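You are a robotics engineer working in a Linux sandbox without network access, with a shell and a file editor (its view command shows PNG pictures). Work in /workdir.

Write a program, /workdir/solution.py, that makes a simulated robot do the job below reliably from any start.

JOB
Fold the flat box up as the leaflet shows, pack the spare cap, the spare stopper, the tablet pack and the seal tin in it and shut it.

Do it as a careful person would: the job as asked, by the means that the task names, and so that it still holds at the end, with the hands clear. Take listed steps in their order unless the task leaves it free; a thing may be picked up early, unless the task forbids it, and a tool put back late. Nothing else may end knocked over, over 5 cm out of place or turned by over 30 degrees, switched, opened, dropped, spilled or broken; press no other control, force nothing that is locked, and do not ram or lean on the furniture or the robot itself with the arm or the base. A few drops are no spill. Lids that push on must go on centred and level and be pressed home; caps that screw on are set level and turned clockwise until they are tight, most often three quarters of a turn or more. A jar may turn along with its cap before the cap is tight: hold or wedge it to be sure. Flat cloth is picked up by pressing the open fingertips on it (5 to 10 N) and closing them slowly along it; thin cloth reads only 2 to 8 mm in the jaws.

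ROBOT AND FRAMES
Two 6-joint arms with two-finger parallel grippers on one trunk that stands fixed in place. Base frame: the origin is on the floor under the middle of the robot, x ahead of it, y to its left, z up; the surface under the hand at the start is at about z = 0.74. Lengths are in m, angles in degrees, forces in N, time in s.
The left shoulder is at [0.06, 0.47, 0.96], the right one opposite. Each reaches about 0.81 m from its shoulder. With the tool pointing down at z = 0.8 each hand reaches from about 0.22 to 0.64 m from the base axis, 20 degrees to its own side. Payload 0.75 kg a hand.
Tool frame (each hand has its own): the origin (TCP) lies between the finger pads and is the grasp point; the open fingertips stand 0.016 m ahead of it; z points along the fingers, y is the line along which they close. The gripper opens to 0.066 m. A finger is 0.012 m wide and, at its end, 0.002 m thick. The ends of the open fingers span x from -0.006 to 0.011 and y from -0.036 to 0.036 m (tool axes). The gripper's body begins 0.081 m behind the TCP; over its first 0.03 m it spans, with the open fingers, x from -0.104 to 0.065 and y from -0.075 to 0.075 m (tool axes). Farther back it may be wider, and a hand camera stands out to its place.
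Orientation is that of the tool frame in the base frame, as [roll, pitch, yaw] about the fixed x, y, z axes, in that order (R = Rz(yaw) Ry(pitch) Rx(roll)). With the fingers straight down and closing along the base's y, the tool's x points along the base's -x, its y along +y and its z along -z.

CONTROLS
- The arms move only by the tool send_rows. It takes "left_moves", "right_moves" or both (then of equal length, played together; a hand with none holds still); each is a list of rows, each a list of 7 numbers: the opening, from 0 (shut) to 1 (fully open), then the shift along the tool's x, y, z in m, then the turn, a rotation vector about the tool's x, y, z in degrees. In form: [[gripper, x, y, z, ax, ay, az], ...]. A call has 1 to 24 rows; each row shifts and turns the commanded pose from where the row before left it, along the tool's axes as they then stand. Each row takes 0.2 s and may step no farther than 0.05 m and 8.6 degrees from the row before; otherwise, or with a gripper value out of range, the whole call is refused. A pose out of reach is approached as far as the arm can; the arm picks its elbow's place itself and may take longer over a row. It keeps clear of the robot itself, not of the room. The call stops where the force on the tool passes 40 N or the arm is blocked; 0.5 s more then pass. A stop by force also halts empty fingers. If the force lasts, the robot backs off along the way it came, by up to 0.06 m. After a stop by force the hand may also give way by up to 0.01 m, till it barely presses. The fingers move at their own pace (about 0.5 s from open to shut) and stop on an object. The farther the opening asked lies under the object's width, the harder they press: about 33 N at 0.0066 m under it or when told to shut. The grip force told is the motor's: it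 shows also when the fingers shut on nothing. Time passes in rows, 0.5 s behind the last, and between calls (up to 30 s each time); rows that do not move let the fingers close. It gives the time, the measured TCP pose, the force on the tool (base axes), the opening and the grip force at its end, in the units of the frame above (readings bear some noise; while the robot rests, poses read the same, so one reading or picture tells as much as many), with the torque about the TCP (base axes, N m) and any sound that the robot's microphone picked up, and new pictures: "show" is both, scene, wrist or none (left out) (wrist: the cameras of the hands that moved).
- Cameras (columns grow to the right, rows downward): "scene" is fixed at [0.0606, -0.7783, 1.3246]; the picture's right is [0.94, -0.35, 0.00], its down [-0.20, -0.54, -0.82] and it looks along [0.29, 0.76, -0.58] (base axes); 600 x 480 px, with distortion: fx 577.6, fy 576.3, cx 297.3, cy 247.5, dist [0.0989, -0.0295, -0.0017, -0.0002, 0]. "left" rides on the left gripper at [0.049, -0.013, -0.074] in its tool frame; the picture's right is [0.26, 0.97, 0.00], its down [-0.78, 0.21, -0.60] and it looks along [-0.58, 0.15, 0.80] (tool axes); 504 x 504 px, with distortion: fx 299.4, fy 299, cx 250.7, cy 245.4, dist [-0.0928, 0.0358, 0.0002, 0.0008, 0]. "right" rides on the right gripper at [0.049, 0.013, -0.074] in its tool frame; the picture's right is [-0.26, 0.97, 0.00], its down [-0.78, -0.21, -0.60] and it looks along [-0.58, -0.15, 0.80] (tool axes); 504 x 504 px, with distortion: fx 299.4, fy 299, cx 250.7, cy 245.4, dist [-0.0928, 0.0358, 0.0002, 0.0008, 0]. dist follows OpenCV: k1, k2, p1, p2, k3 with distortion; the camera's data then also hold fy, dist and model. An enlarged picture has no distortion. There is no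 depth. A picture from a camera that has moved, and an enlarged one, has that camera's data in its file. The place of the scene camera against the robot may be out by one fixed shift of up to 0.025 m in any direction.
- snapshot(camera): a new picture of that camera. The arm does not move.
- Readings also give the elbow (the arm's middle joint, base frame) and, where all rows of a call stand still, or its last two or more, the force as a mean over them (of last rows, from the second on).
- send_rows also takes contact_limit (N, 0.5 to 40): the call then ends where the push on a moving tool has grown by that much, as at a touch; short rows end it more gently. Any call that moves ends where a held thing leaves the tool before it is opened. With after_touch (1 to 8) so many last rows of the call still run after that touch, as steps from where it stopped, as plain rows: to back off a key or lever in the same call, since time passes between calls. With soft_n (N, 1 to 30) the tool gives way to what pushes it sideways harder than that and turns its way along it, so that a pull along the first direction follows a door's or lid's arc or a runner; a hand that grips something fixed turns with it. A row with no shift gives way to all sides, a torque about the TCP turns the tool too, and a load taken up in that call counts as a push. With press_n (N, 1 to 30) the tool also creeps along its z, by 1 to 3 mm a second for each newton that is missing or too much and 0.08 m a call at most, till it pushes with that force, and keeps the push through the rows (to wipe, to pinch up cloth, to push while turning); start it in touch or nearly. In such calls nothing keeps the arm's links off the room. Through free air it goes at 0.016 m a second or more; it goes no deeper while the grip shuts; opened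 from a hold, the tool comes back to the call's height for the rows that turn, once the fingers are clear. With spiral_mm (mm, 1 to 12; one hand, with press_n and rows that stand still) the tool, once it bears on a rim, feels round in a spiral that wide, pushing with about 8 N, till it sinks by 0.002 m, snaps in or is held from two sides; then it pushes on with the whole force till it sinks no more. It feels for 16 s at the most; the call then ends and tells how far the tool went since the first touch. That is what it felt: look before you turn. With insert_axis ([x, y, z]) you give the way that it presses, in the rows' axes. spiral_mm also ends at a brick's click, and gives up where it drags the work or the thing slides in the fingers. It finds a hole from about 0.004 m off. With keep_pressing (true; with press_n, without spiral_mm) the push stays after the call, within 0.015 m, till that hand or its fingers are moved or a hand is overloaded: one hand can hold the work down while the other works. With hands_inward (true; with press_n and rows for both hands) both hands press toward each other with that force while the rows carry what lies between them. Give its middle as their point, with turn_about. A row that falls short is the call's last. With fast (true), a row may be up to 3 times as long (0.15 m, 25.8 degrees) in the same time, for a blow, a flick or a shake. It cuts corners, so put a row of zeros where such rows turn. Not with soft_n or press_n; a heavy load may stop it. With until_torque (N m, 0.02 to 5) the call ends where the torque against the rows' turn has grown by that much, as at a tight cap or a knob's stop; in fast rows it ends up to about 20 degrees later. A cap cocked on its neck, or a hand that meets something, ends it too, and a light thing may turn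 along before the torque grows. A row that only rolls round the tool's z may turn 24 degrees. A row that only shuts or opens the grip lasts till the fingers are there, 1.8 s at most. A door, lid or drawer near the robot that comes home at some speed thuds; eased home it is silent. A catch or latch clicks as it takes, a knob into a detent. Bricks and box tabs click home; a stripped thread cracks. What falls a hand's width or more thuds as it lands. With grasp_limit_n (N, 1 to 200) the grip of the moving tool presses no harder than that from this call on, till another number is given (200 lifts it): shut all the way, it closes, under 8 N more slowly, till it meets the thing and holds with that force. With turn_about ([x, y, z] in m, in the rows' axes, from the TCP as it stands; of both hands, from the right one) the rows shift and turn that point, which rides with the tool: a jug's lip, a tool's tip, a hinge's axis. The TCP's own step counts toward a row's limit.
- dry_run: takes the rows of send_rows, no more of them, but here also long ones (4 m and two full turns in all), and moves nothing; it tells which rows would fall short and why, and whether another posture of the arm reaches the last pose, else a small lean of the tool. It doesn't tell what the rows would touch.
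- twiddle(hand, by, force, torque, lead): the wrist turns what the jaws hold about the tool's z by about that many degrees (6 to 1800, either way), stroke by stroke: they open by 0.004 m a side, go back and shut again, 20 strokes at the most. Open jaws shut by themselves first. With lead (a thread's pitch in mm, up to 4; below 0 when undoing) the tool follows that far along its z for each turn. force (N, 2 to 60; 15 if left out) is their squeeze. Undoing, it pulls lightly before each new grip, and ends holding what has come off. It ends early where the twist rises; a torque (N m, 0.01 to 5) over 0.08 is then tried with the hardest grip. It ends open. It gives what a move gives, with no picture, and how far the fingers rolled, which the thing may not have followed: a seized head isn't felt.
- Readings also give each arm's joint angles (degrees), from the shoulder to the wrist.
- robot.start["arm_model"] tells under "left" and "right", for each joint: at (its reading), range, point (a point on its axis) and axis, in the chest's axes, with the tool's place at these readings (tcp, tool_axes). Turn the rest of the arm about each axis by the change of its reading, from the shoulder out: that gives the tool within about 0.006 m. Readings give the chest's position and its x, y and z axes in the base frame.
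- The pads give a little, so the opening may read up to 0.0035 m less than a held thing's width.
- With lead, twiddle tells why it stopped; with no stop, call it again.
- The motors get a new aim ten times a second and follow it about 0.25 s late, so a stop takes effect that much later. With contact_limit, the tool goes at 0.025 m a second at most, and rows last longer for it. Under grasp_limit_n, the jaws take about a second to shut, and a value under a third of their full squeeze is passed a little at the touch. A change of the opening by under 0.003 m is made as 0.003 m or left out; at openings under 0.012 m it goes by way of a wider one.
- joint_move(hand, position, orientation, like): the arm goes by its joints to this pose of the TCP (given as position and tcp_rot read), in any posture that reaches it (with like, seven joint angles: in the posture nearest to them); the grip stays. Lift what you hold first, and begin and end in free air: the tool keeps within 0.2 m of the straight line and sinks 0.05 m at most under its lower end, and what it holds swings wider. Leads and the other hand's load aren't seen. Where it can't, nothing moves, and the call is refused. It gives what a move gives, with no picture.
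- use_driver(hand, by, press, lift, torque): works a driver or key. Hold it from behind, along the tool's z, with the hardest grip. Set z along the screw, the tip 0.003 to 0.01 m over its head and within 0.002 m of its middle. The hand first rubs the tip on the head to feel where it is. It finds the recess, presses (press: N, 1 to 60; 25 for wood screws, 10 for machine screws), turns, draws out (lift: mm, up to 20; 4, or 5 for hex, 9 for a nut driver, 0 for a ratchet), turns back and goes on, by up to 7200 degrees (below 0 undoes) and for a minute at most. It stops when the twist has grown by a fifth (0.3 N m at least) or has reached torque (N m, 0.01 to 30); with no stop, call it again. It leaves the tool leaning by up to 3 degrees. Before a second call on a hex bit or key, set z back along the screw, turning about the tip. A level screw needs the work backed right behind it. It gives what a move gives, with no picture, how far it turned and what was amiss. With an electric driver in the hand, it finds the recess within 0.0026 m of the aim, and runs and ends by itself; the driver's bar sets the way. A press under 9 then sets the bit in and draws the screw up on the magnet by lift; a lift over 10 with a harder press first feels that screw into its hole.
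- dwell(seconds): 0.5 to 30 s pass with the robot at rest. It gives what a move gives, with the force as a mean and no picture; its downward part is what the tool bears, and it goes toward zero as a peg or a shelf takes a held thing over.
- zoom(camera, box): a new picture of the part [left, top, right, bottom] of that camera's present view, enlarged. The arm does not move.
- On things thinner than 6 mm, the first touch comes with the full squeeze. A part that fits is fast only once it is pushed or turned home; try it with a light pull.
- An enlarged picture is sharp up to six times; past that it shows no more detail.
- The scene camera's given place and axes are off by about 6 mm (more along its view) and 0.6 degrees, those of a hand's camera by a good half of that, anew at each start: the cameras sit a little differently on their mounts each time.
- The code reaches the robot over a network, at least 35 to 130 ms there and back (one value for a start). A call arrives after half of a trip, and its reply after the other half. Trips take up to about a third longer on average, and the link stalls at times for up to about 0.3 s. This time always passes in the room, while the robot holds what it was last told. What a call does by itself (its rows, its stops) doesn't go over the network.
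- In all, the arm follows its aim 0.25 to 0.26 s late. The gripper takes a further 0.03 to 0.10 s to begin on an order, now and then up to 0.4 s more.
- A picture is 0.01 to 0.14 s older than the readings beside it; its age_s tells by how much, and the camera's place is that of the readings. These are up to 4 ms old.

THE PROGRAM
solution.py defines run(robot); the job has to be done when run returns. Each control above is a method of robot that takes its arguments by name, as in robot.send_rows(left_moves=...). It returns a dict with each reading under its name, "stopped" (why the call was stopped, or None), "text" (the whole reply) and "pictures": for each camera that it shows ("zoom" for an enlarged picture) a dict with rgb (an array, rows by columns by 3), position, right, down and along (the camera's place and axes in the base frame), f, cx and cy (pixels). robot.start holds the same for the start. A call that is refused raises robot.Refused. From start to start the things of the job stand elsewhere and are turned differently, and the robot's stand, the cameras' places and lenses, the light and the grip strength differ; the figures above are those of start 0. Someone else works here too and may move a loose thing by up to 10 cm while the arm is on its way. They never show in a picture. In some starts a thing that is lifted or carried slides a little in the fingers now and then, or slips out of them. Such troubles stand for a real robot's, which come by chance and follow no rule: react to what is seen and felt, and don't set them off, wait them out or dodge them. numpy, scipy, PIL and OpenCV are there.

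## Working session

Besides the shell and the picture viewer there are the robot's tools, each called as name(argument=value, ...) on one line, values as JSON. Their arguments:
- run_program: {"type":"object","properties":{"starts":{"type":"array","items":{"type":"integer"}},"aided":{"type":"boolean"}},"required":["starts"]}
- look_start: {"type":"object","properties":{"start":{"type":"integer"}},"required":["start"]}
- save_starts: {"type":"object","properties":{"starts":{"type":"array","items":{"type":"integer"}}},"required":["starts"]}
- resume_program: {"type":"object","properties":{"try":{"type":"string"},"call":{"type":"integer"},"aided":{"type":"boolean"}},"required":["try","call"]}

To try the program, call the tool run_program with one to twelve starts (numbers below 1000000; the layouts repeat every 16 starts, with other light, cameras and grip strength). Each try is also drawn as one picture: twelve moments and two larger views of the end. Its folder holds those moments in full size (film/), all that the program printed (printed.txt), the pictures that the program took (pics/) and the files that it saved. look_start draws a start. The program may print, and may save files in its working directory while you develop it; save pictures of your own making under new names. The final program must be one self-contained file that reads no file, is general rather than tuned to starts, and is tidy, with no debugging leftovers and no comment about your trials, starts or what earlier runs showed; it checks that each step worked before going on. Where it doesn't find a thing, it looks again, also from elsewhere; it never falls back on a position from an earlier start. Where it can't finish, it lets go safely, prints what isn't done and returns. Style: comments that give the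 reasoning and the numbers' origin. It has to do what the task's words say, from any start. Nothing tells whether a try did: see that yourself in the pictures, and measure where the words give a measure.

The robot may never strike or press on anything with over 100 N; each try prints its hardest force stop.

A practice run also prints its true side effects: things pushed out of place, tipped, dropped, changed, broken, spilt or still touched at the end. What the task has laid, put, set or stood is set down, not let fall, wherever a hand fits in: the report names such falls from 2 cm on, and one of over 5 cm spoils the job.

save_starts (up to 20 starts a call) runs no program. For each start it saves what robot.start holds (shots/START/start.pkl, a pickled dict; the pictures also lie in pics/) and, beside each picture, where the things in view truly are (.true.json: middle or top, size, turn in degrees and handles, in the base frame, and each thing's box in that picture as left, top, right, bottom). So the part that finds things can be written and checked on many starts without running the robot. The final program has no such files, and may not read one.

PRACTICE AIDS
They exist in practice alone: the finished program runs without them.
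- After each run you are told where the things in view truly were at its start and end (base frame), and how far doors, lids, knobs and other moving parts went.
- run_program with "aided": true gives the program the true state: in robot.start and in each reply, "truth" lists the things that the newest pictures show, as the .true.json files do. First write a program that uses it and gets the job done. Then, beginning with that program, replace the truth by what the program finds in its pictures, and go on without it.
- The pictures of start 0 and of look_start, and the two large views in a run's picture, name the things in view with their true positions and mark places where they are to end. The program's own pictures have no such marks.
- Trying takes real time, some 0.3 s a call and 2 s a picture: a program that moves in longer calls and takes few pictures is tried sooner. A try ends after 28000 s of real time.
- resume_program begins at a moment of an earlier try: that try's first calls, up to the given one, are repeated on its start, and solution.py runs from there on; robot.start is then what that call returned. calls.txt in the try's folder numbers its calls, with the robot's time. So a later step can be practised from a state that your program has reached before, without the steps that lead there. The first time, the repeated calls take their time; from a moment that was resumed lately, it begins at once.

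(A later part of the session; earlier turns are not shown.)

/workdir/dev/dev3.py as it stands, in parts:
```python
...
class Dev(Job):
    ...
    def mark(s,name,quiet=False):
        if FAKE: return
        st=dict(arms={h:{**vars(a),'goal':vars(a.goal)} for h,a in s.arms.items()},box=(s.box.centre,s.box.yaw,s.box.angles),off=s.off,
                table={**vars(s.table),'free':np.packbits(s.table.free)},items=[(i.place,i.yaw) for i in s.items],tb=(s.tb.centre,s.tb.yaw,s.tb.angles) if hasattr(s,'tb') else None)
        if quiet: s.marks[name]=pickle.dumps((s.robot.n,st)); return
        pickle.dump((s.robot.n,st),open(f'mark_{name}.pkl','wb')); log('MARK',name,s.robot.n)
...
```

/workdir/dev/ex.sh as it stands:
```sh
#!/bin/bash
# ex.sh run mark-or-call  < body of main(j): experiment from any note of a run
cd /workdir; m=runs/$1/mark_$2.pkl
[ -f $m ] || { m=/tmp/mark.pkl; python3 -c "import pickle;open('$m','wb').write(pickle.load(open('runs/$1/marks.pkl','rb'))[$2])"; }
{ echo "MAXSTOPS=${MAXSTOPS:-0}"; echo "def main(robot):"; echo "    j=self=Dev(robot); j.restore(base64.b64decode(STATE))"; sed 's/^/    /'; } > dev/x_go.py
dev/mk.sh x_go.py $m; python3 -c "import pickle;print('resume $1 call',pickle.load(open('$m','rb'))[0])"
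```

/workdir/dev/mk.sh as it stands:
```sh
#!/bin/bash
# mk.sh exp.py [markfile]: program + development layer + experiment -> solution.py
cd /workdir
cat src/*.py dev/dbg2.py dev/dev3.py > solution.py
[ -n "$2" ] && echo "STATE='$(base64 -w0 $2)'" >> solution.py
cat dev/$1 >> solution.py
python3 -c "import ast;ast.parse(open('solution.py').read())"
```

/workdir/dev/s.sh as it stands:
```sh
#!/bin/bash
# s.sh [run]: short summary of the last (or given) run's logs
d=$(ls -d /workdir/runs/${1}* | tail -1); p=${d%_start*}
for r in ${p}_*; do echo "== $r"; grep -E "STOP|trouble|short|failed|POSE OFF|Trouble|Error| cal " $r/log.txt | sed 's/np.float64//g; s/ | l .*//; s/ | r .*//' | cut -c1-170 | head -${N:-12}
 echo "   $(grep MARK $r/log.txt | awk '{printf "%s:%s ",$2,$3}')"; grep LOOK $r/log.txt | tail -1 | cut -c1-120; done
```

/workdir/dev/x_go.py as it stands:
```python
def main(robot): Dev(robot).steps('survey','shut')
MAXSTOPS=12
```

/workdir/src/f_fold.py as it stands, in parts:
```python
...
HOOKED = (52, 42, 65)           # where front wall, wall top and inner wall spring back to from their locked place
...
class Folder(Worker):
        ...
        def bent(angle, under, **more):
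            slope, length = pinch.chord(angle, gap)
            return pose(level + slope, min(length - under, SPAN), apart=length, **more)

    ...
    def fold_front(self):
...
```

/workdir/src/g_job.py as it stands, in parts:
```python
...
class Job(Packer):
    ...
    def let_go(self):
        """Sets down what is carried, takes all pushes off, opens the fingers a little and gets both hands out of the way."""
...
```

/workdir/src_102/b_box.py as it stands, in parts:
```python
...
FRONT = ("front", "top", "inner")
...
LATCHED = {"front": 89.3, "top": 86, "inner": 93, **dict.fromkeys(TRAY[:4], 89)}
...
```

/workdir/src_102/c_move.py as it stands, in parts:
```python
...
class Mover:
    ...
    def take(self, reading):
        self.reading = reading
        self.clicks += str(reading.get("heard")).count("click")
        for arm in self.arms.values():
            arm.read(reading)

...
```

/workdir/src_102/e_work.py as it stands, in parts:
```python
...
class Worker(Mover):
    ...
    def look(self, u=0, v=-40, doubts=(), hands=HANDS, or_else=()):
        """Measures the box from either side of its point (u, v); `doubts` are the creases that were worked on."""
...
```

run_program(starts=[146,147,148,149,150,151,152,153], aided=true)

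```text
start 146: the program ran to its end; ended at 1506 s after 637 calls; force stops 0; side effects: none; picture: runs/111_start146/film.png
truly, at the start (base frame, m): flat box middle [0.455, 0.042, 0.741], turned -169.0 degrees; spare cap middle [0.489, 0.28, 0.752], turned -178.0 degrees; flat box inside top [0.455, 0.04, 0.743], turned -169.0 degrees; spare stopper middle [0.581, 0.38, 0.753], turned -18.0 degrees; tablet pack middle [0.332, -0.269, 0.75], turned 61.0 degrees; seal tin middle [0.509, -0.317, 0.749], turned -157.0 degrees; flat box right back ear middle [0.363, -0.073, 0.741], turned to 0.0 degrees (shut 90.0, open 0.0); flat box right front ear middle [0.324, 0.116, 0.741], turned to -0.0 degrees (shut 90.0, open 0.0); flat box right lid wing middle [0.391, -0.164, 0.741], turned to 0.0 degrees (shut 90.0, open 0.0); flat box wall top middle [0.431, 0.16, 0.741], turned to -0.0 degrees (shut 90.0, open 0.0); flat box front wall middle [0.436, 0.136, 0.741], turned to -0.0 degrees (shut 90.0, open 0.0); flat box inner wall middle [0.426, 0.184, 0.741], turned to 0.0 degrees (shut 90.0, open 0.0); flat box right side middle [0.344, 0.02, 0.741], turned to 0.0 degrees (shut 90.0, open 0.0); flat box back wall middle [0.473, -0.052, 0.741], turned to -0.0 degrees (shut 90.0, open 0.0); flat box lid middle [0.491, -0.14, 0.741], turned to 0.0 degrees (shut 90.0, open 0.0); flat box lid flap middle [0.508, -0.225, 0.741], turned to 0.0 degrees (shut 90.0, open 0.0)
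truly, at the end (base frame, m): flat box inside top [0.395, 0.051, 0.743], turned -178.0 degrees; flat box wall top middle [0.392, 0.124, 0.785], turned to 87.5 degrees (shut 90.0, open 0.0); flat box front wall middle [0.392, 0.127, 0.763], turned to 89.3 degrees (shut 90.0, open 0.0); flat box inner wall middle [0.392, 0.12, 0.764], turned to 91.5 degrees (shut 90.0, open 0.0); flat box lid flap middle [0.392, 0.115, 0.761], turned to 84.1 degrees (shut 90.0, open 0.0); flat box lid middle [0.395, 0.046, 0.781], turned to 95.4 degrees (shut 90.0, open 0.0); flat box back wall middle [0.398, -0.022, 0.763], turned to 87.3 degrees (shut 90.0, open 0.0); flat box right side middle [0.303, 0.049, 0.763], turned to 89.6 degrees (shut 90.0, open 0.0); flat box left side middle [0.486, 0.056, 0.763], turned to 89.6 degrees (shut 90.0, open 0.0)
truly, parts that move: flat box right back ear turns from 90 (shut) to 0 (open) degrees: 0 at the start, -1 to 156 on the way, 89.5 at the end; flat box right front ear turns from 90 (shut) to 0 (open) degrees: -0 at the start, -1 to 155.5 on the way, 89.5 at the end; flat box right lid wing turns from 90 (shut) to 0 (open) degrees: 0 at the start, 0 to 172 on the way, 99.5 at the end; flat box wall top turns from 90 (shut) to 0 (open) degrees: -0 at the start, -0 to 89.4 on the way, 87.5 at the end; flat box front wall turns from 90 (shut) to 0 (open) degrees: -0 at the start, -0.1 to 90.7 on the way, 89.3 at the end; flat box inner wall turns from 90 (shut) to 0 (open) degrees: 0 at the start, 0 to 110 on the way, 91.5 at the end; flat box right side turns from 90 (shut) to 0 (open) degrees: 0 at the start, 0 to 134.7 on the way, 89.6 at the end; flat box back wall turns from 90 (shut) to 0 (open) degrees: -0 at the start, -0.1 to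 90.6 on the way, 87.3 at the end

start 147: the program ran to its end; ended at 1498 s after 623 calls; force stops 0; side effects: none; picture: runs/111_start147/film.png
truly, at the start (base frame, m): flat box middle [0.422, -0.094, 0.741], turned 165.0 degrees; spare cap middle [0.324, 0.174, 0.752], turned -91.0 degrees; flat box inside top [0.421, -0.095, 0.743], turned 165.0 degrees; spare stopper middle [0.487, 0.231, 0.753], turned -48.0 degrees; tablet pack middle [0.417, -0.468, 0.75], turned -54.0 degrees; seal tin middle [0.646, -0.362, 0.749], turned -36.0 degrees; flat box left lid wing middle [0.473, -0.303, 0.741], turned to 0.0 degrees (shut 90.0, open 0.0); flat box lid flap middle [0.352, -0.357, 0.741], turned to 0.0 degrees (shut 90.0, open 0.0); flat box lid middle [0.374, -0.274, 0.741], turned to -0.0 degrees (shut 90.0, open 0.0); flat box right front ear middle [0.337, 0.03, 0.741], turned to -0.0 degrees (shut 90.0, open 0.0); flat box left back ear middle [0.507, -0.214, 0.741], turned to 0.0 degrees (shut 90.0, open 0.0); flat box inner wall middle [0.459, 0.047, 0.741], turned to 0.0 degrees (shut 90.0, open 0.0); flat box wall top middle [0.453, 0.023, 0.741], turned to -0.0 degrees (shut 90.0, open 0.0); flat box back wall middle [0.397, -0.186, 0.741], turned to -0.0 degrees (shut 90.0, open 0.0); flat box front wall middle [0.446, -0.001, 0.741], turned to -0.0 degrees (shut 90.0, open 0.0); flat box right lid wing middle [0.274, -0.25, 0.741], turned to 0.0 degrees (shut 90.0, open 0.0)
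truly, at the end (base frame, m): flat box inside top [0.415, 0.041, 0.743], turned 180.0 degrees; flat box wall top middle [0.415, 0.114, 0.785], turned to 86.8 degrees (shut 90.0, open 0.0); flat box front wall middle [0.415, 0.117, 0.763], turned to 89.3 degrees (shut 90.0, open 0.0); flat box inner wall middle [0.415, 0.11, 0.764], turned to 92.2 degrees (shut 90.0, open 0.0); flat box lid flap middle [0.415, 0.106, 0.761], turned to 84.1 degrees (shut 90.0, open 0.0); flat box lid middle [0.415, 0.036, 0.781], turned to 95.4 degrees (shut 90.0, open 0.0); flat box back wall middle [0.414, -0.032, 0.763], turned to 87.3 degrees (shut 90.0, open 0.0); flat box right side middle [0.323, 0.044, 0.763], turned to 89.7 degrees (shut 90.0, open 0.0); flat box left side middle [0.506, 0.042, 0.763], turned to 89.7 degrees (shut 90.0, open 0.0)
truly, parts that move: flat box left lid wing turns from 90 (shut) to 0 (open) degrees: 0 at the start, 0 to 172 on the way, 99.9 at the end; flat box lid flap turns from 90 (shut) to 0 (open) degrees: 0 at the start, 0 to 107.3 on the way, 84.1 at the end; flat box lid turns from 90 (shut) to 0 (open) degrees: -0 at the start, -0.3 to 95.4 on the way, 95.4 at the end; flat box right front ear turns from 90 (shut) to 0 (open) degrees: -0 at the start, -1.8 to 155.1 on the way, 89.5 at the end; flat box left back ear turns from 90 (shut) to 0 (open) degrees: 0 at the start, -0.6 to 149.2 on the way, 89.4 at the end; flat box inner wall turns from 90 (shut) to 0 (open) degrees: 0 at the start, 0 to 110.7 on the way, 92.2 at the end; flat box wall top turns from 90 (shut) to 0 (open) degrees: -0 at the start, -0 to 88.8 on the way, 86.8 at the end; flat box back wall turns from 90 (shut) to 0 (open) degrees: -0 at the start, -0.1 to 90.6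 on the way, 87.3 at the end

start 148: the program ran to its end; ended at 1424 s after 606 calls; force stops 0; side effects: none; picture: runs/111_start148/film.png
truly, at the start (base frame, m): flat box middle [0.441, 0.005, 0.741], turned -173.0 degrees; spare cap middle [0.39, 0.353, 0.752], turned 129.0 degrees; flat box inside top [0.442, 0.003, 0.743], turned -173.0 degrees; spare stopper middle [0.501, 0.221, 0.753], turned 144.0 degrees; tablet pack middle [0.339, -0.312, 0.75], turned -94.0 degrees; seal tin middle [0.435, -0.375, 0.749], turned -31.0 degrees; flat box right lid wing middle [0.363, -0.195, 0.741], turned to 0.0 degrees (shut 90.0, open 0.0); flat box lid middle [0.465, -0.18, 0.741], turned to 0.0 degrees (shut 90.0, open 0.0); flat box lid flap middle [0.476, -0.265, 0.741], turned to 0.0 degrees (shut 90.0, open 0.0); flat box right back ear middle [0.341, -0.103, 0.741], turned to 0.0 degrees (shut 90.0, open 0.0); flat box right front ear middle [0.317, 0.088, 0.741], turned to -0.0 degrees (shut 90.0, open 0.0); flat box back wall middle [0.453, -0.09, 0.741], turned to -0.0 degrees (shut 90.0, open 0.0); flat box inner wall middle [0.423, 0.149, 0.741], turned to 0.0 degrees (shut 90.0, open 0.0); flat box wall top middle [0.426, 0.125, 0.741], turned to -0.0 degrees (shut 90.0, open 0.0); flat box front wall middle [0.429, 0.1, 0.741], turned to -0.0 degrees (shut 90.0, open 0.0); flat box left lid wing middle [0.568, -0.169, 0.741], turned to 0.0 degrees (shut 90.0, open 0.0)
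truly, at the end (base frame, m): flat box middle [0.396, 0.05, 0.741], turned -177.0 degrees; flat box inside top [0.396, 0.048, 0.743], turned -177.0 degrees; flat box wall top middle [0.392, 0.121, 0.785], turned to 88.4 degrees (shut 90.0, open 0.0); flat box front wall middle [0.392, 0.124, 0.763], turned to 89.3 degrees (shut 90.0, open 0.0); flat box inner wall middle [0.392, 0.117, 0.764], turned to 90.7 degrees (shut 90.0, open 0.0); flat box lid flap middle [0.392, 0.112, 0.761], turned to 84.0 degrees (shut 90.0, open 0.0); flat box lid middle [0.396, 0.043, 0.781], turned to 95.4 degrees (shut 90.0, open 0.0); flat box back wall middle [0.4, -0.025, 0.763], turned to 87.3 degrees (shut 90.0, open 0.0); flat box right side middle [0.304, 0.045, 0.763], turned to 89.6 degrees (shut 90.0, open 0.0); flat box left side middle [0.487, 0.055, 0.763], turned to 89.6 degrees (shut 90.0, open 0.0)
truly, parts that move: flat box right lid wing turns from 90 (shut) to 0 (open) degrees: 0 at the start, 0 to 165.3 on the way, 95.3 at the end; flat box lid turns from 90 (shut) to 0 (open) degrees: 0 at the start, -0.2 to 95.4 on the way, 95.4 at the end; flat box lid flap turns from 90 (shut) to 0 (open) degrees: 0 at the start, 0 to 104.7 on the way, 84 at the end; flat box right back ear turns from 90 (shut) to 0 (open) degrees: 0 at the start, 0 to 91.6 on the way, 89.3 at the end; flat box right front ear turns from 90 (shut) to 0 (open) degrees: -0 at the start, -0 to 150.1 on the way, 89.5 at the end; flat box back wall turns from 90 (shut) to 0 (open) degrees: -0 at the start, -0.3 to 90.6 on the way, 87.3 at the end; flat box inner wall turns from 90 (shut) to 0 (open) degrees: 0 at the start, 0 to 110.2 on the way, 90.7 at the end; flat box wall top turns from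 90 (shut) to 0 (open) degrees: -0 at the start, -0 to 90.1 on the way, 88.4 at the end

start 149: the program ran to its end; ended at 1412 s after 595 calls; force stops 0; side effects: none; picture: runs/111_start149/film.png
truly, at the start (base frame, m): flat box middle [0.477, 0.079, 0.741], turned 177.0 degrees; spare cap middle [0.576, 0.312, 0.752], turned -142.0 degrees; flat box inside top [0.476, 0.078, 0.743], turned 177.0 degrees; spare stopper middle [0.334, 0.334, 0.753], turned -81.0 degrees; tablet pack middle [0.359, -0.299, 0.75], turned -102.0 degrees; seal tin middle [0.286, -0.188, 0.749], turned 53.0 degrees; flat box right front ear middle [0.368, 0.182, 0.741], turned to -0.0 degrees (shut 90.0, open 0.0); flat box inner wall middle [0.483, 0.224, 0.741], turned to 0.0 degrees (shut 90.0, open 0.0); flat box wall top middle [0.482, 0.2, 0.741], turned to -0.0 degrees (shut 90.0, open 0.0); flat box front wall middle [0.481, 0.175, 0.741], turned to -0.0 degrees (shut 90.0, open 0.0); flat box right side middle [0.363, 0.085, 0.741], turned to 0.0 degrees (shut 90.0, open 0.0); flat box right back ear middle [0.359, -0.01, 0.741], turned to 0.0 degrees (shut 90.0, open 0.0); flat box right lid wing middle [0.364, -0.105, 0.741], turned to 0.0 degrees (shut 90.0, open 0.0); flat box left front ear middle [0.594, 0.172, 0.741], turned to -0.0 degrees (shut 90.0, open 0.0); flat box back wall middle [0.472, -0.016, 0.741], turned to -0.0 degrees (shut 90.0, open 0.0); flat box lid middle [0.468, -0.107, 0.741], turned to 0.0 degrees (shut 90.0, open 0.0)
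truly, at the end (base frame, m): flat box inside top [0.391, 0.05, 0.743], turned 180.0 degrees; flat box wall top middle [0.391, 0.123, 0.785], turned to 85.2 degrees (shut 90.0, open 0.0); flat box front wall middle [0.391, 0.126, 0.763], turned to 89.3 degrees (shut 90.0, open 0.0); flat box inner wall middle [0.391, 0.119, 0.764], turned to 93.8 degrees (shut 90.0, open 0.0); flat box lid flap middle [0.391, 0.115, 0.761], turned to 84.1 degrees (shut 90.0, open 0.0); flat box lid middle [0.391, 0.045, 0.781], turned to 95.4 degrees (shut 90.0, open 0.0); flat box back wall middle [0.39, -0.023, 0.763], turned to 87.3 degrees (shut 90.0, open 0.0); flat box right side middle [0.299, 0.053, 0.763], turned to 89.7 degrees (shut 90.0, open 0.0); flat box left side middle [0.482, 0.052, 0.763], turned to 89.7 degrees (shut 90.0, open 0.0)
truly, parts that move: flat box right front ear turns from 90 (shut) to 0 (open) degrees: -0 at the start, -0.2 to 153.4 on the way, 89.5 at the end; flat box inner wall turns from 90 (shut) to 0 (open) degrees: 0 at the start, 0 to 110.3 on the way, 93.8 at the end; flat box wall top turns from 90 (shut) to 0 (open) degrees: -0 at the start, -0 to 87 on the way, 85.2 at the end; flat box front wall turns from 90 (shut) to 0 (open) degrees: -0 at the start, -0.1 to 90.7 on the way, 89.3 at the end; flat box right side turns from 90 (shut) to 0 (open) degrees: 0 at the start, 0 to 134.1 on the way, 89.7 at the end; flat box right back ear turns from 90 (shut) to 0 (open) degrees: 0 at the start, -0.2 to 152.4 on the way, 89.5 at the end; flat box right lid wing turns from 90 (shut) to 0 (open) degrees: 0 at the start, 0 to 169.3 on the way, 97.9 at the end; flat box left front ear turns from 90 (shut) to 0 (open) degrees: -0 at the start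, -0.5 to 144.9 on the way, 89.5 at the end

start 150: the program ran to its end; ended at 1465 s after 614 calls; force stops 0; side effects: none; picture: runs/111_start150/film.png
truly, at the start (base frame, m): flat box middle [0.438, 0.118, 0.741], turned -170.0 degrees; spare cap middle [0.323, 0.348, 0.752], turned -53.0 degrees; flat box inside top [0.439, 0.117, 0.743], turned -170.0 degrees; spare stopper middle [0.619, 0.274, 0.753], turned 70.0 degrees; tablet pack middle [0.324, -0.269, 0.75], turned 22.0 degrees; seal tin middle [0.45, -0.348, 0.749], turned -159.0 degrees; flat box right lid wing middle [0.368, -0.085, 0.741], turned to 0.0 degrees (shut 90.0, open 0.0); flat box right back ear middle [0.343, 0.006, 0.741], turned to 0.0 degrees (shut 90.0, open 0.0); flat box lid middle [0.469, -0.065, 0.741], turned to 0.0 degrees (shut 90.0, open 0.0); flat box lid flap middle [0.484, -0.15, 0.741], turned to 0.0 degrees (shut 90.0, open 0.0); flat box inner wall middle [0.414, 0.261, 0.741], turned to 0.0 degrees (shut 90.0, open 0.0); flat box wall top middle [0.418, 0.237, 0.741], turned to -0.0 degrees (shut 90.0, open 0.0); flat box front wall middle [0.422, 0.213, 0.741], turned to -0.0 degrees (shut 90.0, open 0.0); flat box back wall middle [0.454, 0.024, 0.741], turned to -0.0 degrees (shut 90.0, open 0.0); flat box right front ear middle [0.311, 0.196, 0.741], turned to -0.0 degrees (shut 90.0, open 0.0); flat box left front ear middle [0.533, 0.234, 0.741], turned to -0.0 degrees (shut 90.0, open 0.0)
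truly, at the end (base frame, m): flat box inside top [0.408, 0.042, 0.743], turned 180.0 degrees; flat box wall top middle [0.408, 0.115, 0.785], turned to 87.7 degrees (shut 90.0, open 0.0); flat box front wall middle [0.408, 0.118, 0.763], turned to 89.3 degrees (shut 90.0, open 0.0); flat box inner wall middle [0.408, 0.111, 0.764], turned to 91.3 degrees (shut 90.0, open 0.0); flat box lid flap middle [0.408, 0.106, 0.761], turned to 84.1 degrees (shut 90.0, open 0.0); flat box lid middle [0.408, 0.037, 0.781], turned to 95.4 degrees (shut 90.0, open 0.0); flat box back wall middle [0.408, -0.031, 0.763], turned to 87.3 degrees (shut 90.0, open 0.0); flat box right lid wing middle [0.323, 0.039, 0.765], turned to 97.5 degrees (shut 90.0, open 0.0); flat box right side middle [0.317, 0.044, 0.763], turned to 89.7 degrees (shut 90.0, open 0.0); flat box left side middle [0.5, 0.044, 0.763], turned to 89.7 degrees (shut 90.0, open 0.0); box leaflet middle [0.761, -0.057, 0.873], turned -103.0 degrees
truly, parts that move: flat box right lid wing turns from 90 (shut) to 0 (open) degrees: 0 at the start, 0 to 168.9 on the way, 97.5 at the end; flat box right back ear turns from 90 (shut) to 0 (open) degrees: 0 at the start, 0 to 153.5 on the way, 89.4 at the end; flat box lid turns from 90 (shut) to 0 (open) degrees: 0 at the start, -0.4 to 95.4 on the way, 95.4 at the end; flat box lid flap turns from 90 (shut) to 0 (open) degrees: 0 at the start, 0 to 106.2 on the way, 84.1 at the end; flat box inner wall turns from 90 (shut) to 0 (open) degrees: 0 at the start, 0 to 110.5 on the way, 91.3 at the end; flat box wall top turns from 90 (shut) to 0 (open) degrees: -0 at the start, -0 to 89.5 on the way, 87.7 at the end; flat box front wall turns from 90 (shut) to 0 (open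) degrees: -0 at the start, -0.2 to 90.7 on the way, 89.3 at the end; flat box back wall turns from 90 (shut) to 0 (open) degrees: -0 at the start, -0.5 to 90.6 on the way, 87.3 at the end

start 151: the program ran to its end; ended at 1511 s after 611 calls; force stops 0; side effects: none; picture: runs/111_start151/film.png
truly, at the start (base frame, m): flat box middle [0.262, 0.054, 0.741], turned -142.0 degrees; spare cap middle [0.294, 0.502, 0.752], turned -33.0 degrees; flat box inside top [0.263, 0.052, 0.743], turned -142.0 degrees; spare stopper middle [0.512, 0.422, 0.753], turned -165.0 degrees; tablet pack middle [0.311, -0.273, 0.75], turned 162.0 degrees; seal tin middle [0.468, -0.297, 0.749], turned -6.0 degrees; flat box right back ear middle [0.232, -0.091, 0.741], turned to 0.0 degrees (shut 90.0, open 0.0); flat box back wall middle [0.321, -0.022, 0.741], turned to -0.0 degrees (shut 90.0, open 0.0); flat box left front ear middle [0.29, 0.2, 0.741], turned to -0.0 degrees (shut 90.0, open 0.0); flat box right lid wing middle [0.297, -0.159, 0.741], turned to 0.0 degrees (shut 90.0, open 0.0); flat box lid middle [0.377, -0.093, 0.741], turned to 0.0 degrees (shut 90.0, open 0.0); flat box left side middle [0.351, 0.124, 0.741], turned to 0.0 degrees (shut 90.0, open 0.0); flat box right side middle [0.173, -0.016, 0.741], turned to 0.0 degrees (shut 90.0, open 0.0); flat box lid flap middle [0.43, -0.16, 0.741], turned to 0.0 degrees (shut 90.0, open 0.0); flat box front wall middle [0.202, 0.129, 0.741], turned to -0.0 degrees (shut 90.0, open 0.0); flat box left back ear middle [0.409, 0.049, 0.741], turned to 0.0 degrees (shut 90.0, open 0.0)
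truly, at the end (base frame, m): flat box inside top [0.406, 0.05, 0.743], turned -177.0 degrees; flat box wall top middle [0.402, 0.123, 0.785], turned to 86.9 degrees (shut 90.0, open 0.0); flat box front wall middle [0.402, 0.126, 0.763], turned to 89.3 degrees (shut 90.0, open 0.0); flat box inner wall middle [0.402, 0.119, 0.764], turned to 92.2 degrees (shut 90.0, open 0.0); flat box lid flap middle [0.402, 0.114, 0.761], turned to 84.1 degrees (shut 90.0, open 0.0); flat box lid middle [0.406, 0.045, 0.781], turned to 95.4 degrees (shut 90.0, open 0.0); flat box back wall middle [0.41, -0.023, 0.763], turned to 87.3 degrees (shut 90.0, open 0.0); flat box right lid wing middle [0.321, 0.042, 0.765], turned to 95.0 degrees (shut 90.0, open 0.0); flat box right side middle [0.314, 0.047, 0.763], turned to 89.6 degrees (shut 90.0, open 0.0); flat box left side middle [0.497, 0.057, 0.763], turned to 89.6 degrees (shut 90.0, open 0.0); box leaflet middle [0.683, 0.107, 0.873], turned -74.0 degrees
truly, parts that move: flat box right back ear turns from 90 (shut) to 0 (open) degrees: 0 at the start, 0 to 153.7 on the way, 89.5 at the end; flat box back wall turns from 90 (shut) to 0 (open) degrees: -0 at the start, -0.1 to 90.6 on the way, 87.3 at the end; flat box left front ear turns from 90 (shut) to 0 (open) degrees: -0 at the start, -0.1 to 144.9 on the way, 89.5 at the end; flat box right lid wing turns from 90 (shut) to 0 (open) degrees: 0 at the start, 0 to 164.4 on the way, 95 at the end; flat box lid turns from 90 (shut) to 0 (open) degrees: 0 at the start, -0.5 to 95.4 on the way, 95.4 at the end; flat box left side turns from 90 (shut) to 0 (open) degrees: 0 at the start, 0 to 133.1 on the way, 89.6 at the end; flat box right side turns from 90 (shut)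 to 0 (open) degrees: 0 at the start, 0 to 132.2 on the way, 89.6 at the end; flat box lid flap turns from 90 (shut) to 0 (open) degrees: 0 at the start, 0 to 106.2 on the way, 84.1 at the end

start 152: the program ran to its end; ended at 1576 s after 666 calls; force stops 0; side effects: none; picture: runs/111_start152/film.png
truly, at the start (base frame, m): flat box middle [0.428, 0.036, 0.741], turned 162.0 degrees; spare cap middle [0.396, 0.285, 0.752], turned 46.0 degrees; flat box inside top [0.428, 0.035, 0.743], turned 162.0 degrees; spare stopper middle [0.605, 0.239, 0.753], turned -156.0 degrees; tablet pack middle [0.49, -0.366, 0.75], turned 28.0 degrees; seal tin middle [0.586, -0.264, 0.749], turned -66.0 degrees; flat box right front ear middle [0.352, 0.165, 0.741], turned to -0.0 degrees (shut 90.0, open 0.0); flat box wall top middle [0.466, 0.151, 0.741], turned to -0.0 degrees (shut 90.0, open 0.0); flat box front wall middle [0.458, 0.127, 0.741], turned to -0.0 degrees (shut 90.0, open 0.0); flat box inner wall middle [0.474, 0.174, 0.741], turned to 0.0 degrees (shut 90.0, open 0.0); flat box right side middle [0.321, 0.072, 0.741], turned to 0.0 degrees (shut 90.0, open 0.0); flat box lid flap middle [0.343, -0.222, 0.741], turned to 0.0 degrees (shut 90.0, open 0.0); flat box left lid wing middle [0.467, -0.176, 0.741], turned to 0.0 degrees (shut 90.0, open 0.0); flat box lid middle [0.37, -0.141, 0.741], turned to 0.0 degrees (shut 90.0, open 0.0); flat box left front ear middle [0.566, 0.094, 0.741], turned to -0.0 degrees (shut 90.0, open 0.0); flat box right back ear middle [0.291, -0.019, 0.741], turned to 0.0 degrees (shut 90.0, open 0.0)
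truly, at the end (base frame, m): flat box inside top [0.403, 0.048, 0.743], turned -179.0 degrees; flat box wall top middle [0.402, 0.12, 0.785], turned to 87.3 degrees (shut 90.0, open 0.0); flat box front wall middle [0.402, 0.124, 0.763], turned to 89.3 degrees (shut 90.0, open 0.0); flat box inner wall middle [0.402, 0.117, 0.764], turned to 91.7 degrees (shut 90.0, open 0.0); flat box lid flap middle [0.402, 0.112, 0.761], turned to 84.1 degrees (shut 90.0, open 0.0); flat box lid middle [0.403, 0.042, 0.781], turned to 95.4 degrees (shut 90.0, open 0.0); flat box back wall middle [0.404, -0.026, 0.763], turned to 87.3 degrees (shut 90.0, open 0.0); flat box right lid wing middle [0.319, 0.043, 0.765], turned to 99.3 degrees (shut 90.0, open 0.0); flat box right side middle [0.311, 0.048, 0.763], turned to 89.6 degrees (shut 90.0, open 0.0); flat box left side middle [0.495, 0.051, 0.763], turned to 89.6 degrees (shut 90.0, open 0.0)
truly, parts that move: flat box right front ear turns from 90 (shut) to 0 (open) degrees: -0 at the start, -0 to 153.2 on the way, 89.5 at the end; flat box wall top turns from 90 (shut) to 0 (open) degrees: -0 at the start, -0 to 89.2 on the way, 87.3 at the end; flat box front wall turns from 90 (shut) to 0 (open) degrees: -0 at the start, -0.1 to 90.7 on the way, 89.3 at the end; flat box inner wall turns from 90 (shut) to 0 (open) degrees: 0 at the start, 0 to 110.1 on the way, 91.7 at the end; flat box right side turns from 90 (shut) to 0 (open) degrees: 0 at the start, 0 to 133.3 on the way, 89.6 at the end; flat box lid flap turns from 90 (shut) to 0 (open) degrees: 0 at the start, 0 to 107.2 on the way, 84.1 at the end; flat box left lid wing turns from 90 (shut) to 0 (open) degrees: 0 at the start, 0 to 172 on the way, 100 at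 the end; flat box lid turns from 90 (shut) to 0 (open) degrees: 0 at the start, -0.3 to 95.4 on the way, 95.4 at the end

start 153: the program ran to its end; ended at 1455 s after 611 calls; force stops 0; side effects: none; picture: runs/111_start153/film.png
truly, at the start (base frame, m): flat box middle [0.377, 0.015, 0.741], turned 146.0 degrees; spare cap middle [0.48, 0.215, 0.752], turned -104.0 degrees; flat box inside top [0.376, 0.014, 0.743], turned 146.0 degrees; spare stopper middle [0.323, 0.345, 0.753], turned -115.0 degrees; tablet pack middle [0.417, -0.319, 0.75], turned 32.0 degrees; seal tin middle [0.44, -0.419, 0.749], turned 129.0 degrees; flat box right front ear middle [0.338, 0.159, 0.741], turned to -0.0 degrees (shut 90.0, open 0.0); flat box right side middle [0.283, 0.078, 0.741], turned to 0.0 degrees (shut 90.0, open 0.0); flat box front wall middle [0.43, 0.095, 0.741], turned to -0.0 degrees (shut 90.0, open 0.0); flat box wall top middle [0.444, 0.115, 0.741], turned to -0.0 degrees (shut 90.0, open 0.0); flat box inner wall middle [0.458, 0.136, 0.741], turned to 0.0 degrees (shut 90.0, open 0.0); flat box left lid wing middle [0.357, -0.199, 0.741], turned to 0.0 degrees (shut 90.0, open 0.0); flat box right back ear middle [0.23, -0.001, 0.741], turned to 0.0 degrees (shut 90.0, open 0.0); flat box left back ear middle [0.418, -0.127, 0.741], turned to 0.0 degrees (shut 90.0, open 0.0); flat box back wall middle [0.323, -0.064, 0.741], turned to -0.0 degrees (shut 90.0, open 0.0); flat box left front ear middle [0.525, 0.033, 0.741], turned to -0.0 degrees (shut 90.0, open 0.0)
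truly, at the end (base frame, m): flat box middle [0.401, 0.039, 0.741], turned -179.0 degrees; flat box inside top [0.401, 0.038, 0.743], turned -179.0 degrees; flat box wall top middle [0.399, 0.11, 0.785], turned to 86.9 degrees (shut 90.0, open 0.0); flat box front wall middle [0.399, 0.114, 0.763], turned to 89.3 degrees (shut 90.0, open 0.0); flat box inner wall middle [0.399, 0.107, 0.764], turned to 92.1 degrees (shut 90.0, open 0.0); flat box lid flap middle [0.399, 0.102, 0.761], turned to 84.1 degrees (shut 90.0, open 0.0); flat box lid middle [0.401, 0.032, 0.781], turned to 95.4 degrees (shut 90.0, open 0.0); flat box back wall middle [0.402, -0.036, 0.763], turned to 87.3 degrees (shut 90.0, open 0.0); flat box right side middle [0.309, 0.037, 0.763], turned to 89.6 degrees (shut 90.0, open 0.0); flat box left side middle [0.492, 0.042, 0.763], turned to 89.6 degrees (shut 90.0, open 0.0); box leaflet middle [0.69, -0.093, 0.873], turned -81.0 degrees
truly, parts that move: flat box right front ear turns from 90 (shut) to 0 (open) degrees: -0 at the start, -0.4 to 153.3 on the way, 89.5 at the end; flat box right side turns from 90 (shut) to 0 (open) degrees: 0 at the start, 0 to 134.3 on the way, 89.6 at the end; flat box front wall turns from 90 (shut) to 0 (open) degrees: -0 at the start, -0.2 to 90.7 on the way, 89.3 at the end; flat box wall top turns from 90 (shut) to 0 (open) degrees: -0 at the start, -0 to 88.8 on the way, 86.9 at the end; flat box inner wall turns from 90 (shut) to 0 (open) degrees: 0 at the start, 0 to 110.2 on the way, 92.1 at the end; flat box left lid wing turns from 90 (shut) to 0 (open) degrees: 0 at the start, 0 to 172 on the way, 99.9 at the end; flat box right back ear turns from 90 (shut) to 0 (open) degrees: 0 at the start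, -0.4 to 153.3 on the way, 89.5 at the end; flat box left back ear turns from 90 (shut) to 0 (open) degrees: 0 at the start, -0.6 to 151.7 on the way, 89.4 at the end
```

```bash
cd /workdir; dev/s.sh 111 | grep -v " cal "; for r in runs/111_*; do echo $r $(grep -cE "\('pressed'" $r/log.txt) $(grep -cE "lowered|standing|slid off" $r/log.txt) $(grep -c squeezed $r/log.txt) $(grep -c gripped $r/log.txt); done; grep -h "^[0-9]* under\|rolled" runs/111_*/log.txt | cut -c1-150;  python3 dev/inside.py 111
```

```text
== /workdir/runs/111_start146
   survey:57 clear_table:126 sides:223 ears:304 front:359 wings:452 flap:482 back:530 fill:603 shut:637 
637 LOOK [399.5  50.3] 1.7 back=89 lid=91(95) flap=85
== /workdir/runs/111_start147
   survey:58 clear_table:123 sides:231 ears:293 front:348 wings:440 flap:471 back:517 fill:590 shut:623 
623 LOOK [408.2  46.8] -0.3 back=89 lid=92(95) flap=85
== /workdir/runs/111_start148
   survey:58 clear_table:127 sides:219 ears:281 front:336 wings:426 flap:456 back:500 fill:573 shut:606 
606 LOOK [396.   49.7] 3.1 back=89 lid=91(95) flap=85 wingN=101(95)
== /workdir/runs/111_start149
   survey:58 clear_table:123 sides:232 ears:294 front:349 wings:426 flap:456 back:489 fill:562 shut:595 
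595 LOOK [389.5  56.6] 0.4 back=88 lid=93(95) flap=85
== /workdir/runs/111_start150
   survey:57 clear_table:122 sides:219 ears:283 front:338 wings:429 flap:459 back:506 fill:580 shut:614 
614 LOOK [407.8  42.9] -0.7 back=90(87) lid=92(95) flap=85
== /workdir/runs/111_start151
   survey:58 clear_table:108 sides:219 ears:281 front:336 wings:431 flap:461 back:505 fill:578 shut:611 
611 LOOK [403.5  49.1] 2.7 back=90(87) lid=92(95) flap=85 wingN=101(95)
== /workdir/runs/111_start152
   STOP 96 stopped in row 3 (right hand): the held thing left the tool; the commanded pose is now the measured one
96 ('trouble', 'stopped in row 3 (right hand): the held thing left the tool; the commanded pose is now the measured one') |  | d 0,0 0
   STOP 97 stopped in row 1 (right hand): the held thing left the tool; the commanded pose is now the measured one
   survey:58 clear_table:140 sides:272 ears:336 front:391 wings:483 flap:513 back:560 fill:633 shut:666 
666 LOOK [403.2  50.2] 1.0 back=89 lid=92(95) flap=85
== /workdir/runs/111_start153
   survey:58 clear_table:108 sides:214 ears:278 front:333 wings:427 flap:457 back:503 fill:576 shut:611 
611 LOOK [398.5  39. ] 0.8 back=89 lid=92(95) flap=85
runs/111_start146 1 0 6 8
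runs/111_start147 1 0 6 8
runs/111_start148 1 0 6 8
runs/111_start149 1 0 6 8
runs/111_start150 1 0 6 8
runs/111_start151 1 0 6 7
runs/111_start152 1 0 6 9
runs/111_start153 1 0 6 7
325 under |  | d -4,-1 1 | l 41,162,3 e 3,4,-0 F -6,4,3 w36 r -95,-13,5 e -8,-1,-0 F -8,-11,25 w2
328 rolled | front=90 top=68 inner=28 sideF=87 frontEF=112 | d -4,-1 1 | l 38,36,46 e -0,0,0 F -9,7,9 w36 r -94,-12,5 e -7,0,-0 F -4,-5,24 w2
314 under |  | d -6,-1 1 | l 39,161,3 e 1,3,-1 F -7,4,4 w36 r -97,-13,4 e -10,-1,-0 F -4,-4,24 w2
317 rolled | front=90 top=67 inner=27 sideF=86 frontEF=111 | d -5,-1 -0 | l 36,34,47 e -2,-2,1 F -5,4,9 w36 r -95,-12,4 e -8,0,-0 F -8,-10,24 w2
302 under |  | d -4,-1 1 | l 39,161,3 e 1,3,-0 F -7,4,5 w37 r -95,-14,5 e -8,-2,1 F -8,-10,24 w2
305 rolled | front=90 top=68 inner=27 frontEN=90 sideF=86 frontEF=109 | d -3,-1 -0 | l 37,35,47 e -1,0,2 F -6,7,9 w36 r -94,-13,5 e -7,-1,1 F -6,-9,24
315 under |  | d -4,0 0 | l 40,161,2 e 2,3,-2 F -10,7,8 w36 r -95,-12,5 e -8,-0,-0 F -7,-8,24 w2
318 rolled | front=90 top=68 inner=34 sideF=88 frontEF=108 | d -2,0 0 | l 37,38,43 e -1,2,-3 F -7,7,9 w36 r -93,-11,4 e -6,1,-0 F -2,-1,25 w2
304 under |  | d -5,-1 -0 | l 39,161,3 e 1,3,-0 F -6,4,4 w36 r -97,-13,4 e -10,-1,-0 F -8,-10,24 w2
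307 rolled | front=90 top=68 inner=28 sideF=86 frontEF=114 | d -4,-1 -1 | l 37,35,47 e -1,0,1 F -7,6,10 w35 r -95,-12,4 e -8,-0,-1 F -4,-5,25 w2
302 under |  | d -5,-1 1 | l 38,160,4 e 0,2,0 F -6,3,4 w36 r -97,-15,4 e -10,-3,-1 F -6,-7,22 w2
305 rolled | front=90 top=66 inner=29 frontEN=90 sideF=87 frontEF=114 | d -4,-1 -0 | l 36,36,47 e -2,1,1 F -2,2,11 w35 r -96,-14,4 e -9,-2,-1 F -4,-3,
357 under |  | d -4,-1 -0 | l 40,162,3 e 2,4,-1 F -6,4,4 w36 r -95,-13,5 e -8,-1,0 F -7,-9,24 w2
360 rolled | front=90 top=68 inner=27 sideF=86 frontEF=111 | d -3,-1 -0 | l 37,36,47 e -1,0,1 F -5,7,11 w36 r -94,-12,5 e -7,-0,0 F -3,-3,22 w2
299 under |  | d -7,-2 1 | l 39,160,3 e 1,2,-1 F -7,3,5 w35 r -98,-14,5 e -11,-2,-0 F -5,-5,24 w2
302 rolled | front=90 top=68 inner=30 sideF=87 frontEF=110 | d -6,-2 -0 | l 37,36,45 e -1,1,-1 F -6,7,10 w35 r -97,-13,4 e -10,-1,-0 F -9,-12,25 w2
```

View /tmp/m.png

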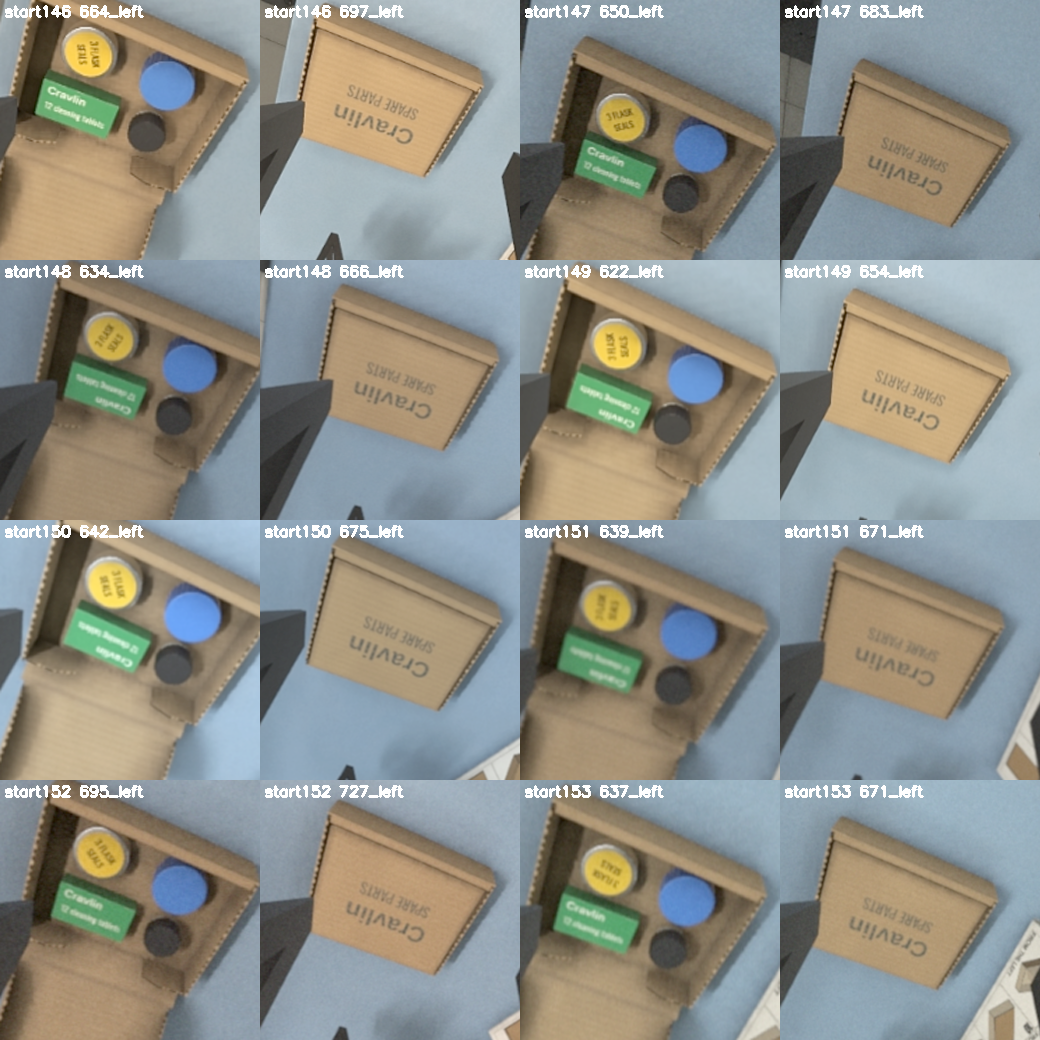

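```bash
cd /workdir; ls runs/103_start143/pics | grep png | awk -F_ '$1>335 && $1<480' | tr '\n' ' '; grep -h " pinched" runs/111_start149/log.txt runs/111_start151/log.txt | cut -c1-100
cat > /tmp/hook.txt <<'E'
j.take(robot.start)
check=lambda: self.look(0, 90, FRONT, or_else=[LATCHED, zip(FRONT, HOOKED)])
j.let_go()
j.box=j.box.bent(zip(FRONT,HOOKED)); check()
j.mark("hook")
j.fold_front(); check()
E
n=$(grep " pinched" runs/111_start149/log.txt | cut -d' ' -f1); MAXSTOPS=5 dev/ex.sh 111_start149 $n < /tmp/hook.txt
```

```text
336_right.png 338_left.png 351_right.png 353_left.png 366_left.png 368_right.png 384_left.png 392_left.png 395_right.png 410_left.png 419_left.png 421_right.png 437_left.png 458_left.png 460_right.png 463_left.png 465_right.png 328 pinched | inner=90 | d 1,2 2 | l 38,70,11 e 0,1,-6 F 8,-6,-0 w18 r -90,-13,5 e -6,0,0 F -4,-3,20
315 pinched | inner=91 | d 2,1 2 | l 39,69,16 e 1,0,-1 F -1,2,3 w17 r -89,-14,4 e -7,-2,-1 F -8,-7,2
resume 111_start149 call 328
```

```bash
cd /workdir; python3 - <<'E'
import cv2,numpy as np
d='runs/103_start143/pics/'
ims=[cv2.resize(cv2.imread(d+n+'.png')[40:400,60:440],None,fx=1.2,fy=1.2) for n in ('366_left','384_left','392_left','368_right','395_right','410_left')]
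cv2.imwrite('/tmp/m.png',np.vstack([np.hstack(ims[:3]),np.hstack(ims[3:])]))
E
```

```text
(no output)
```

View /tmp/m.png

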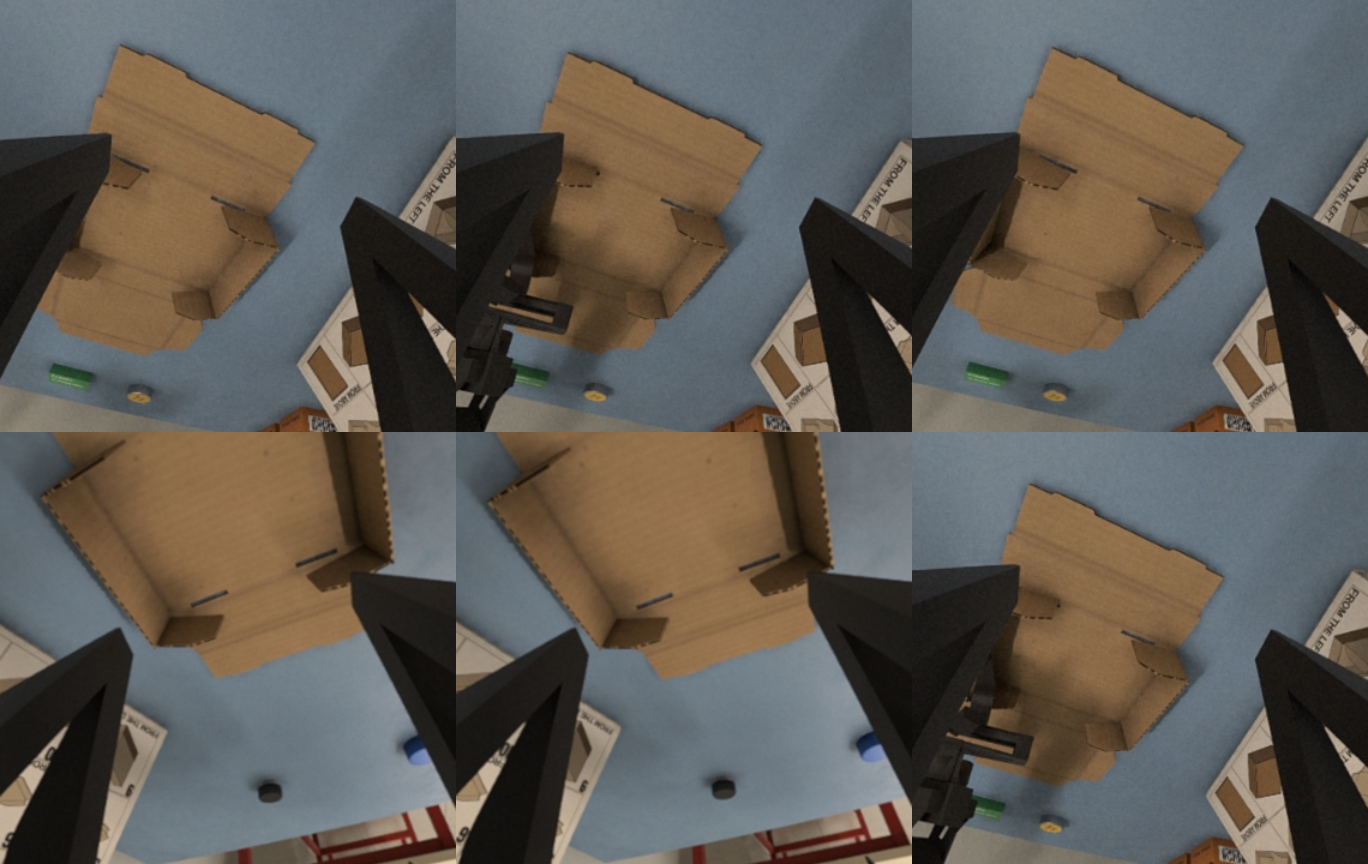

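resume_program(try="111_start149", call=328, aided=true)

```text
start 149: the program ran to its end; ended at 966 s after 103 calls; force stops 1, the hardest at 40 N; side effects: sp box front is still touched; sp box inner is still touched; picture: runs/112_start149/film.png
truly, at the start (base frame, m): flat box middle [0.477, 0.079, 0.741], turned 177.0 degrees; spare cap middle [0.576, 0.312, 0.752], turned -142.0 degrees; flat box inside top [0.476, 0.078, 0.743], turned 177.0 degrees; spare stopper middle [0.334, 0.334, 0.753], turned -81.0 degrees; tablet pack middle [0.359, -0.299, 0.75], turned -102.0 degrees; seal tin middle [0.286, -0.188, 0.749], turned 53.0 degrees; flat box right front ear middle [0.368, 0.182, 0.741], turned to -0.0 degrees (shut 90.0, open 0.0); flat box inner wall middle [0.483, 0.224, 0.741], turned to 0.0 degrees (shut 90.0, open 0.0); flat box wall top middle [0.482, 0.2, 0.741], turned to -0.0 degrees (shut 90.0, open 0.0); flat box front wall middle [0.481, 0.175, 0.741], turned to -0.0 degrees (shut 90.0, open 0.0); flat box right side middle [0.363, 0.085, 0.741], turned to 0.0 degrees (shut 90.0, open 0.0); flat box right back ear middle [0.359, -0.01, 0.741], turned to 0.0 degrees (shut 90.0, open 0.0); flat box right lid wing middle [0.364, -0.105, 0.741], turned to 0.0 degrees (shut 90.0, open 0.0); flat box left front ear middle [0.594, 0.172, 0.741], turned to -0.0 degrees (shut 90.0, open 0.0); flat box back wall middle [0.472, -0.016, 0.741], turned to -0.0 degrees (shut 90.0, open 0.0); flat box lid middle [0.468, -0.107, 0.741], turned to 0.0 degrees (shut 90.0, open 0.0)
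truly, at the end (base frame, m): flat box middle [0.425, 0.01, 0.741], turned 180.0 degrees; spare cap middle [0.553, 0.43, 0.752], turned -127.0 degrees; flat box inside top [0.425, 0.009, 0.743], turned 180.0 degrees; spare stopper middle [0.335, 0.432, 0.753], turned -65.0 degrees; tablet pack middle [0.354, -0.437, 0.75], turned 180.0 degrees; seal tin middle [0.478, -0.437, 0.749], turned 8.0 degrees; flat box right front ear middle [0.361, 0.082, 0.764], turned to 89.4 degrees (shut 90.0, open 0.0); flat box front wall middle [0.426, 0.085, 0.763], turned to 87.6 degrees (shut 90.0, open 0.0); flat box inner wall middle [0.426, 0.068, 0.768], turned to 68.1 degrees (shut 90.0, open 0.0); flat box wall top middle [0.426, 0.083, 0.785], turned to 81.8 degrees (shut 90.0, open 0.0); flat box right side middle [0.333, 0.011, 0.763], turned to 88.3 degrees (shut 90.0, open 0.0); flat box left side middle [0.517, 0.01, 0.763], turned to 88.3 degrees (shut 90.0, open 0.0); flat box right back ear middle [0.357, -0.061, 0.764], turned to 88.0 degrees (shut 90.0, open 0.0); flat box left back ear middle [0.492, -0.063, 0.764], turned to 85.3 degrees (shut 90.0, open 0.0); flat box back wall middle [0.424, -0.085, 0.741], turned to 0.0 degrees (shut 90.0, open 0.0); flat box lid middle [0.424, -0.176, 0.742], turned to 0.0 degrees (shut 90.0, open 0.0)
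truly, parts that move: flat box right front ear turns from 90 (shut) to 0 (open) degrees: -0 at the start, -0.2 to 153.4 on the way, 89.4 at the end; flat box inner wall turns from 90 (shut) to 0 (open) degrees: 0 at the start, 0 to 90.3 on the way, 68.1 at the end; flat box wall top turns from 90 (shut) to 0 (open) degrees: -0 at the start, -0 to 96.9 on the way, 81.8 at the end; flat box front wall turns from 90 (shut) to 0 (open) degrees: -0 at the start, -0.1 to 91.1 on the way, 87.6 at the end; flat box right side turns from 90 (shut) to 0 (open) degrees: 0 at the start, 0 to 134.1 on the way, 88.3 at the end; flat box right back ear turns from 90 (shut) to 0 (open) degrees: 0 at the start, -0.2 to 152.4 on the way, 88 at the end; flat box right lid wing turns from 90 (shut) to 0 (open) degrees: 0 at the start, 0 to 0.2 on the way, 0.2 at the end; flat box left front ear turns from 90 (shut) to 0 (open) degrees: -0 at the start, -0.5 to 144.9 on the way, 89.4 at the end
```

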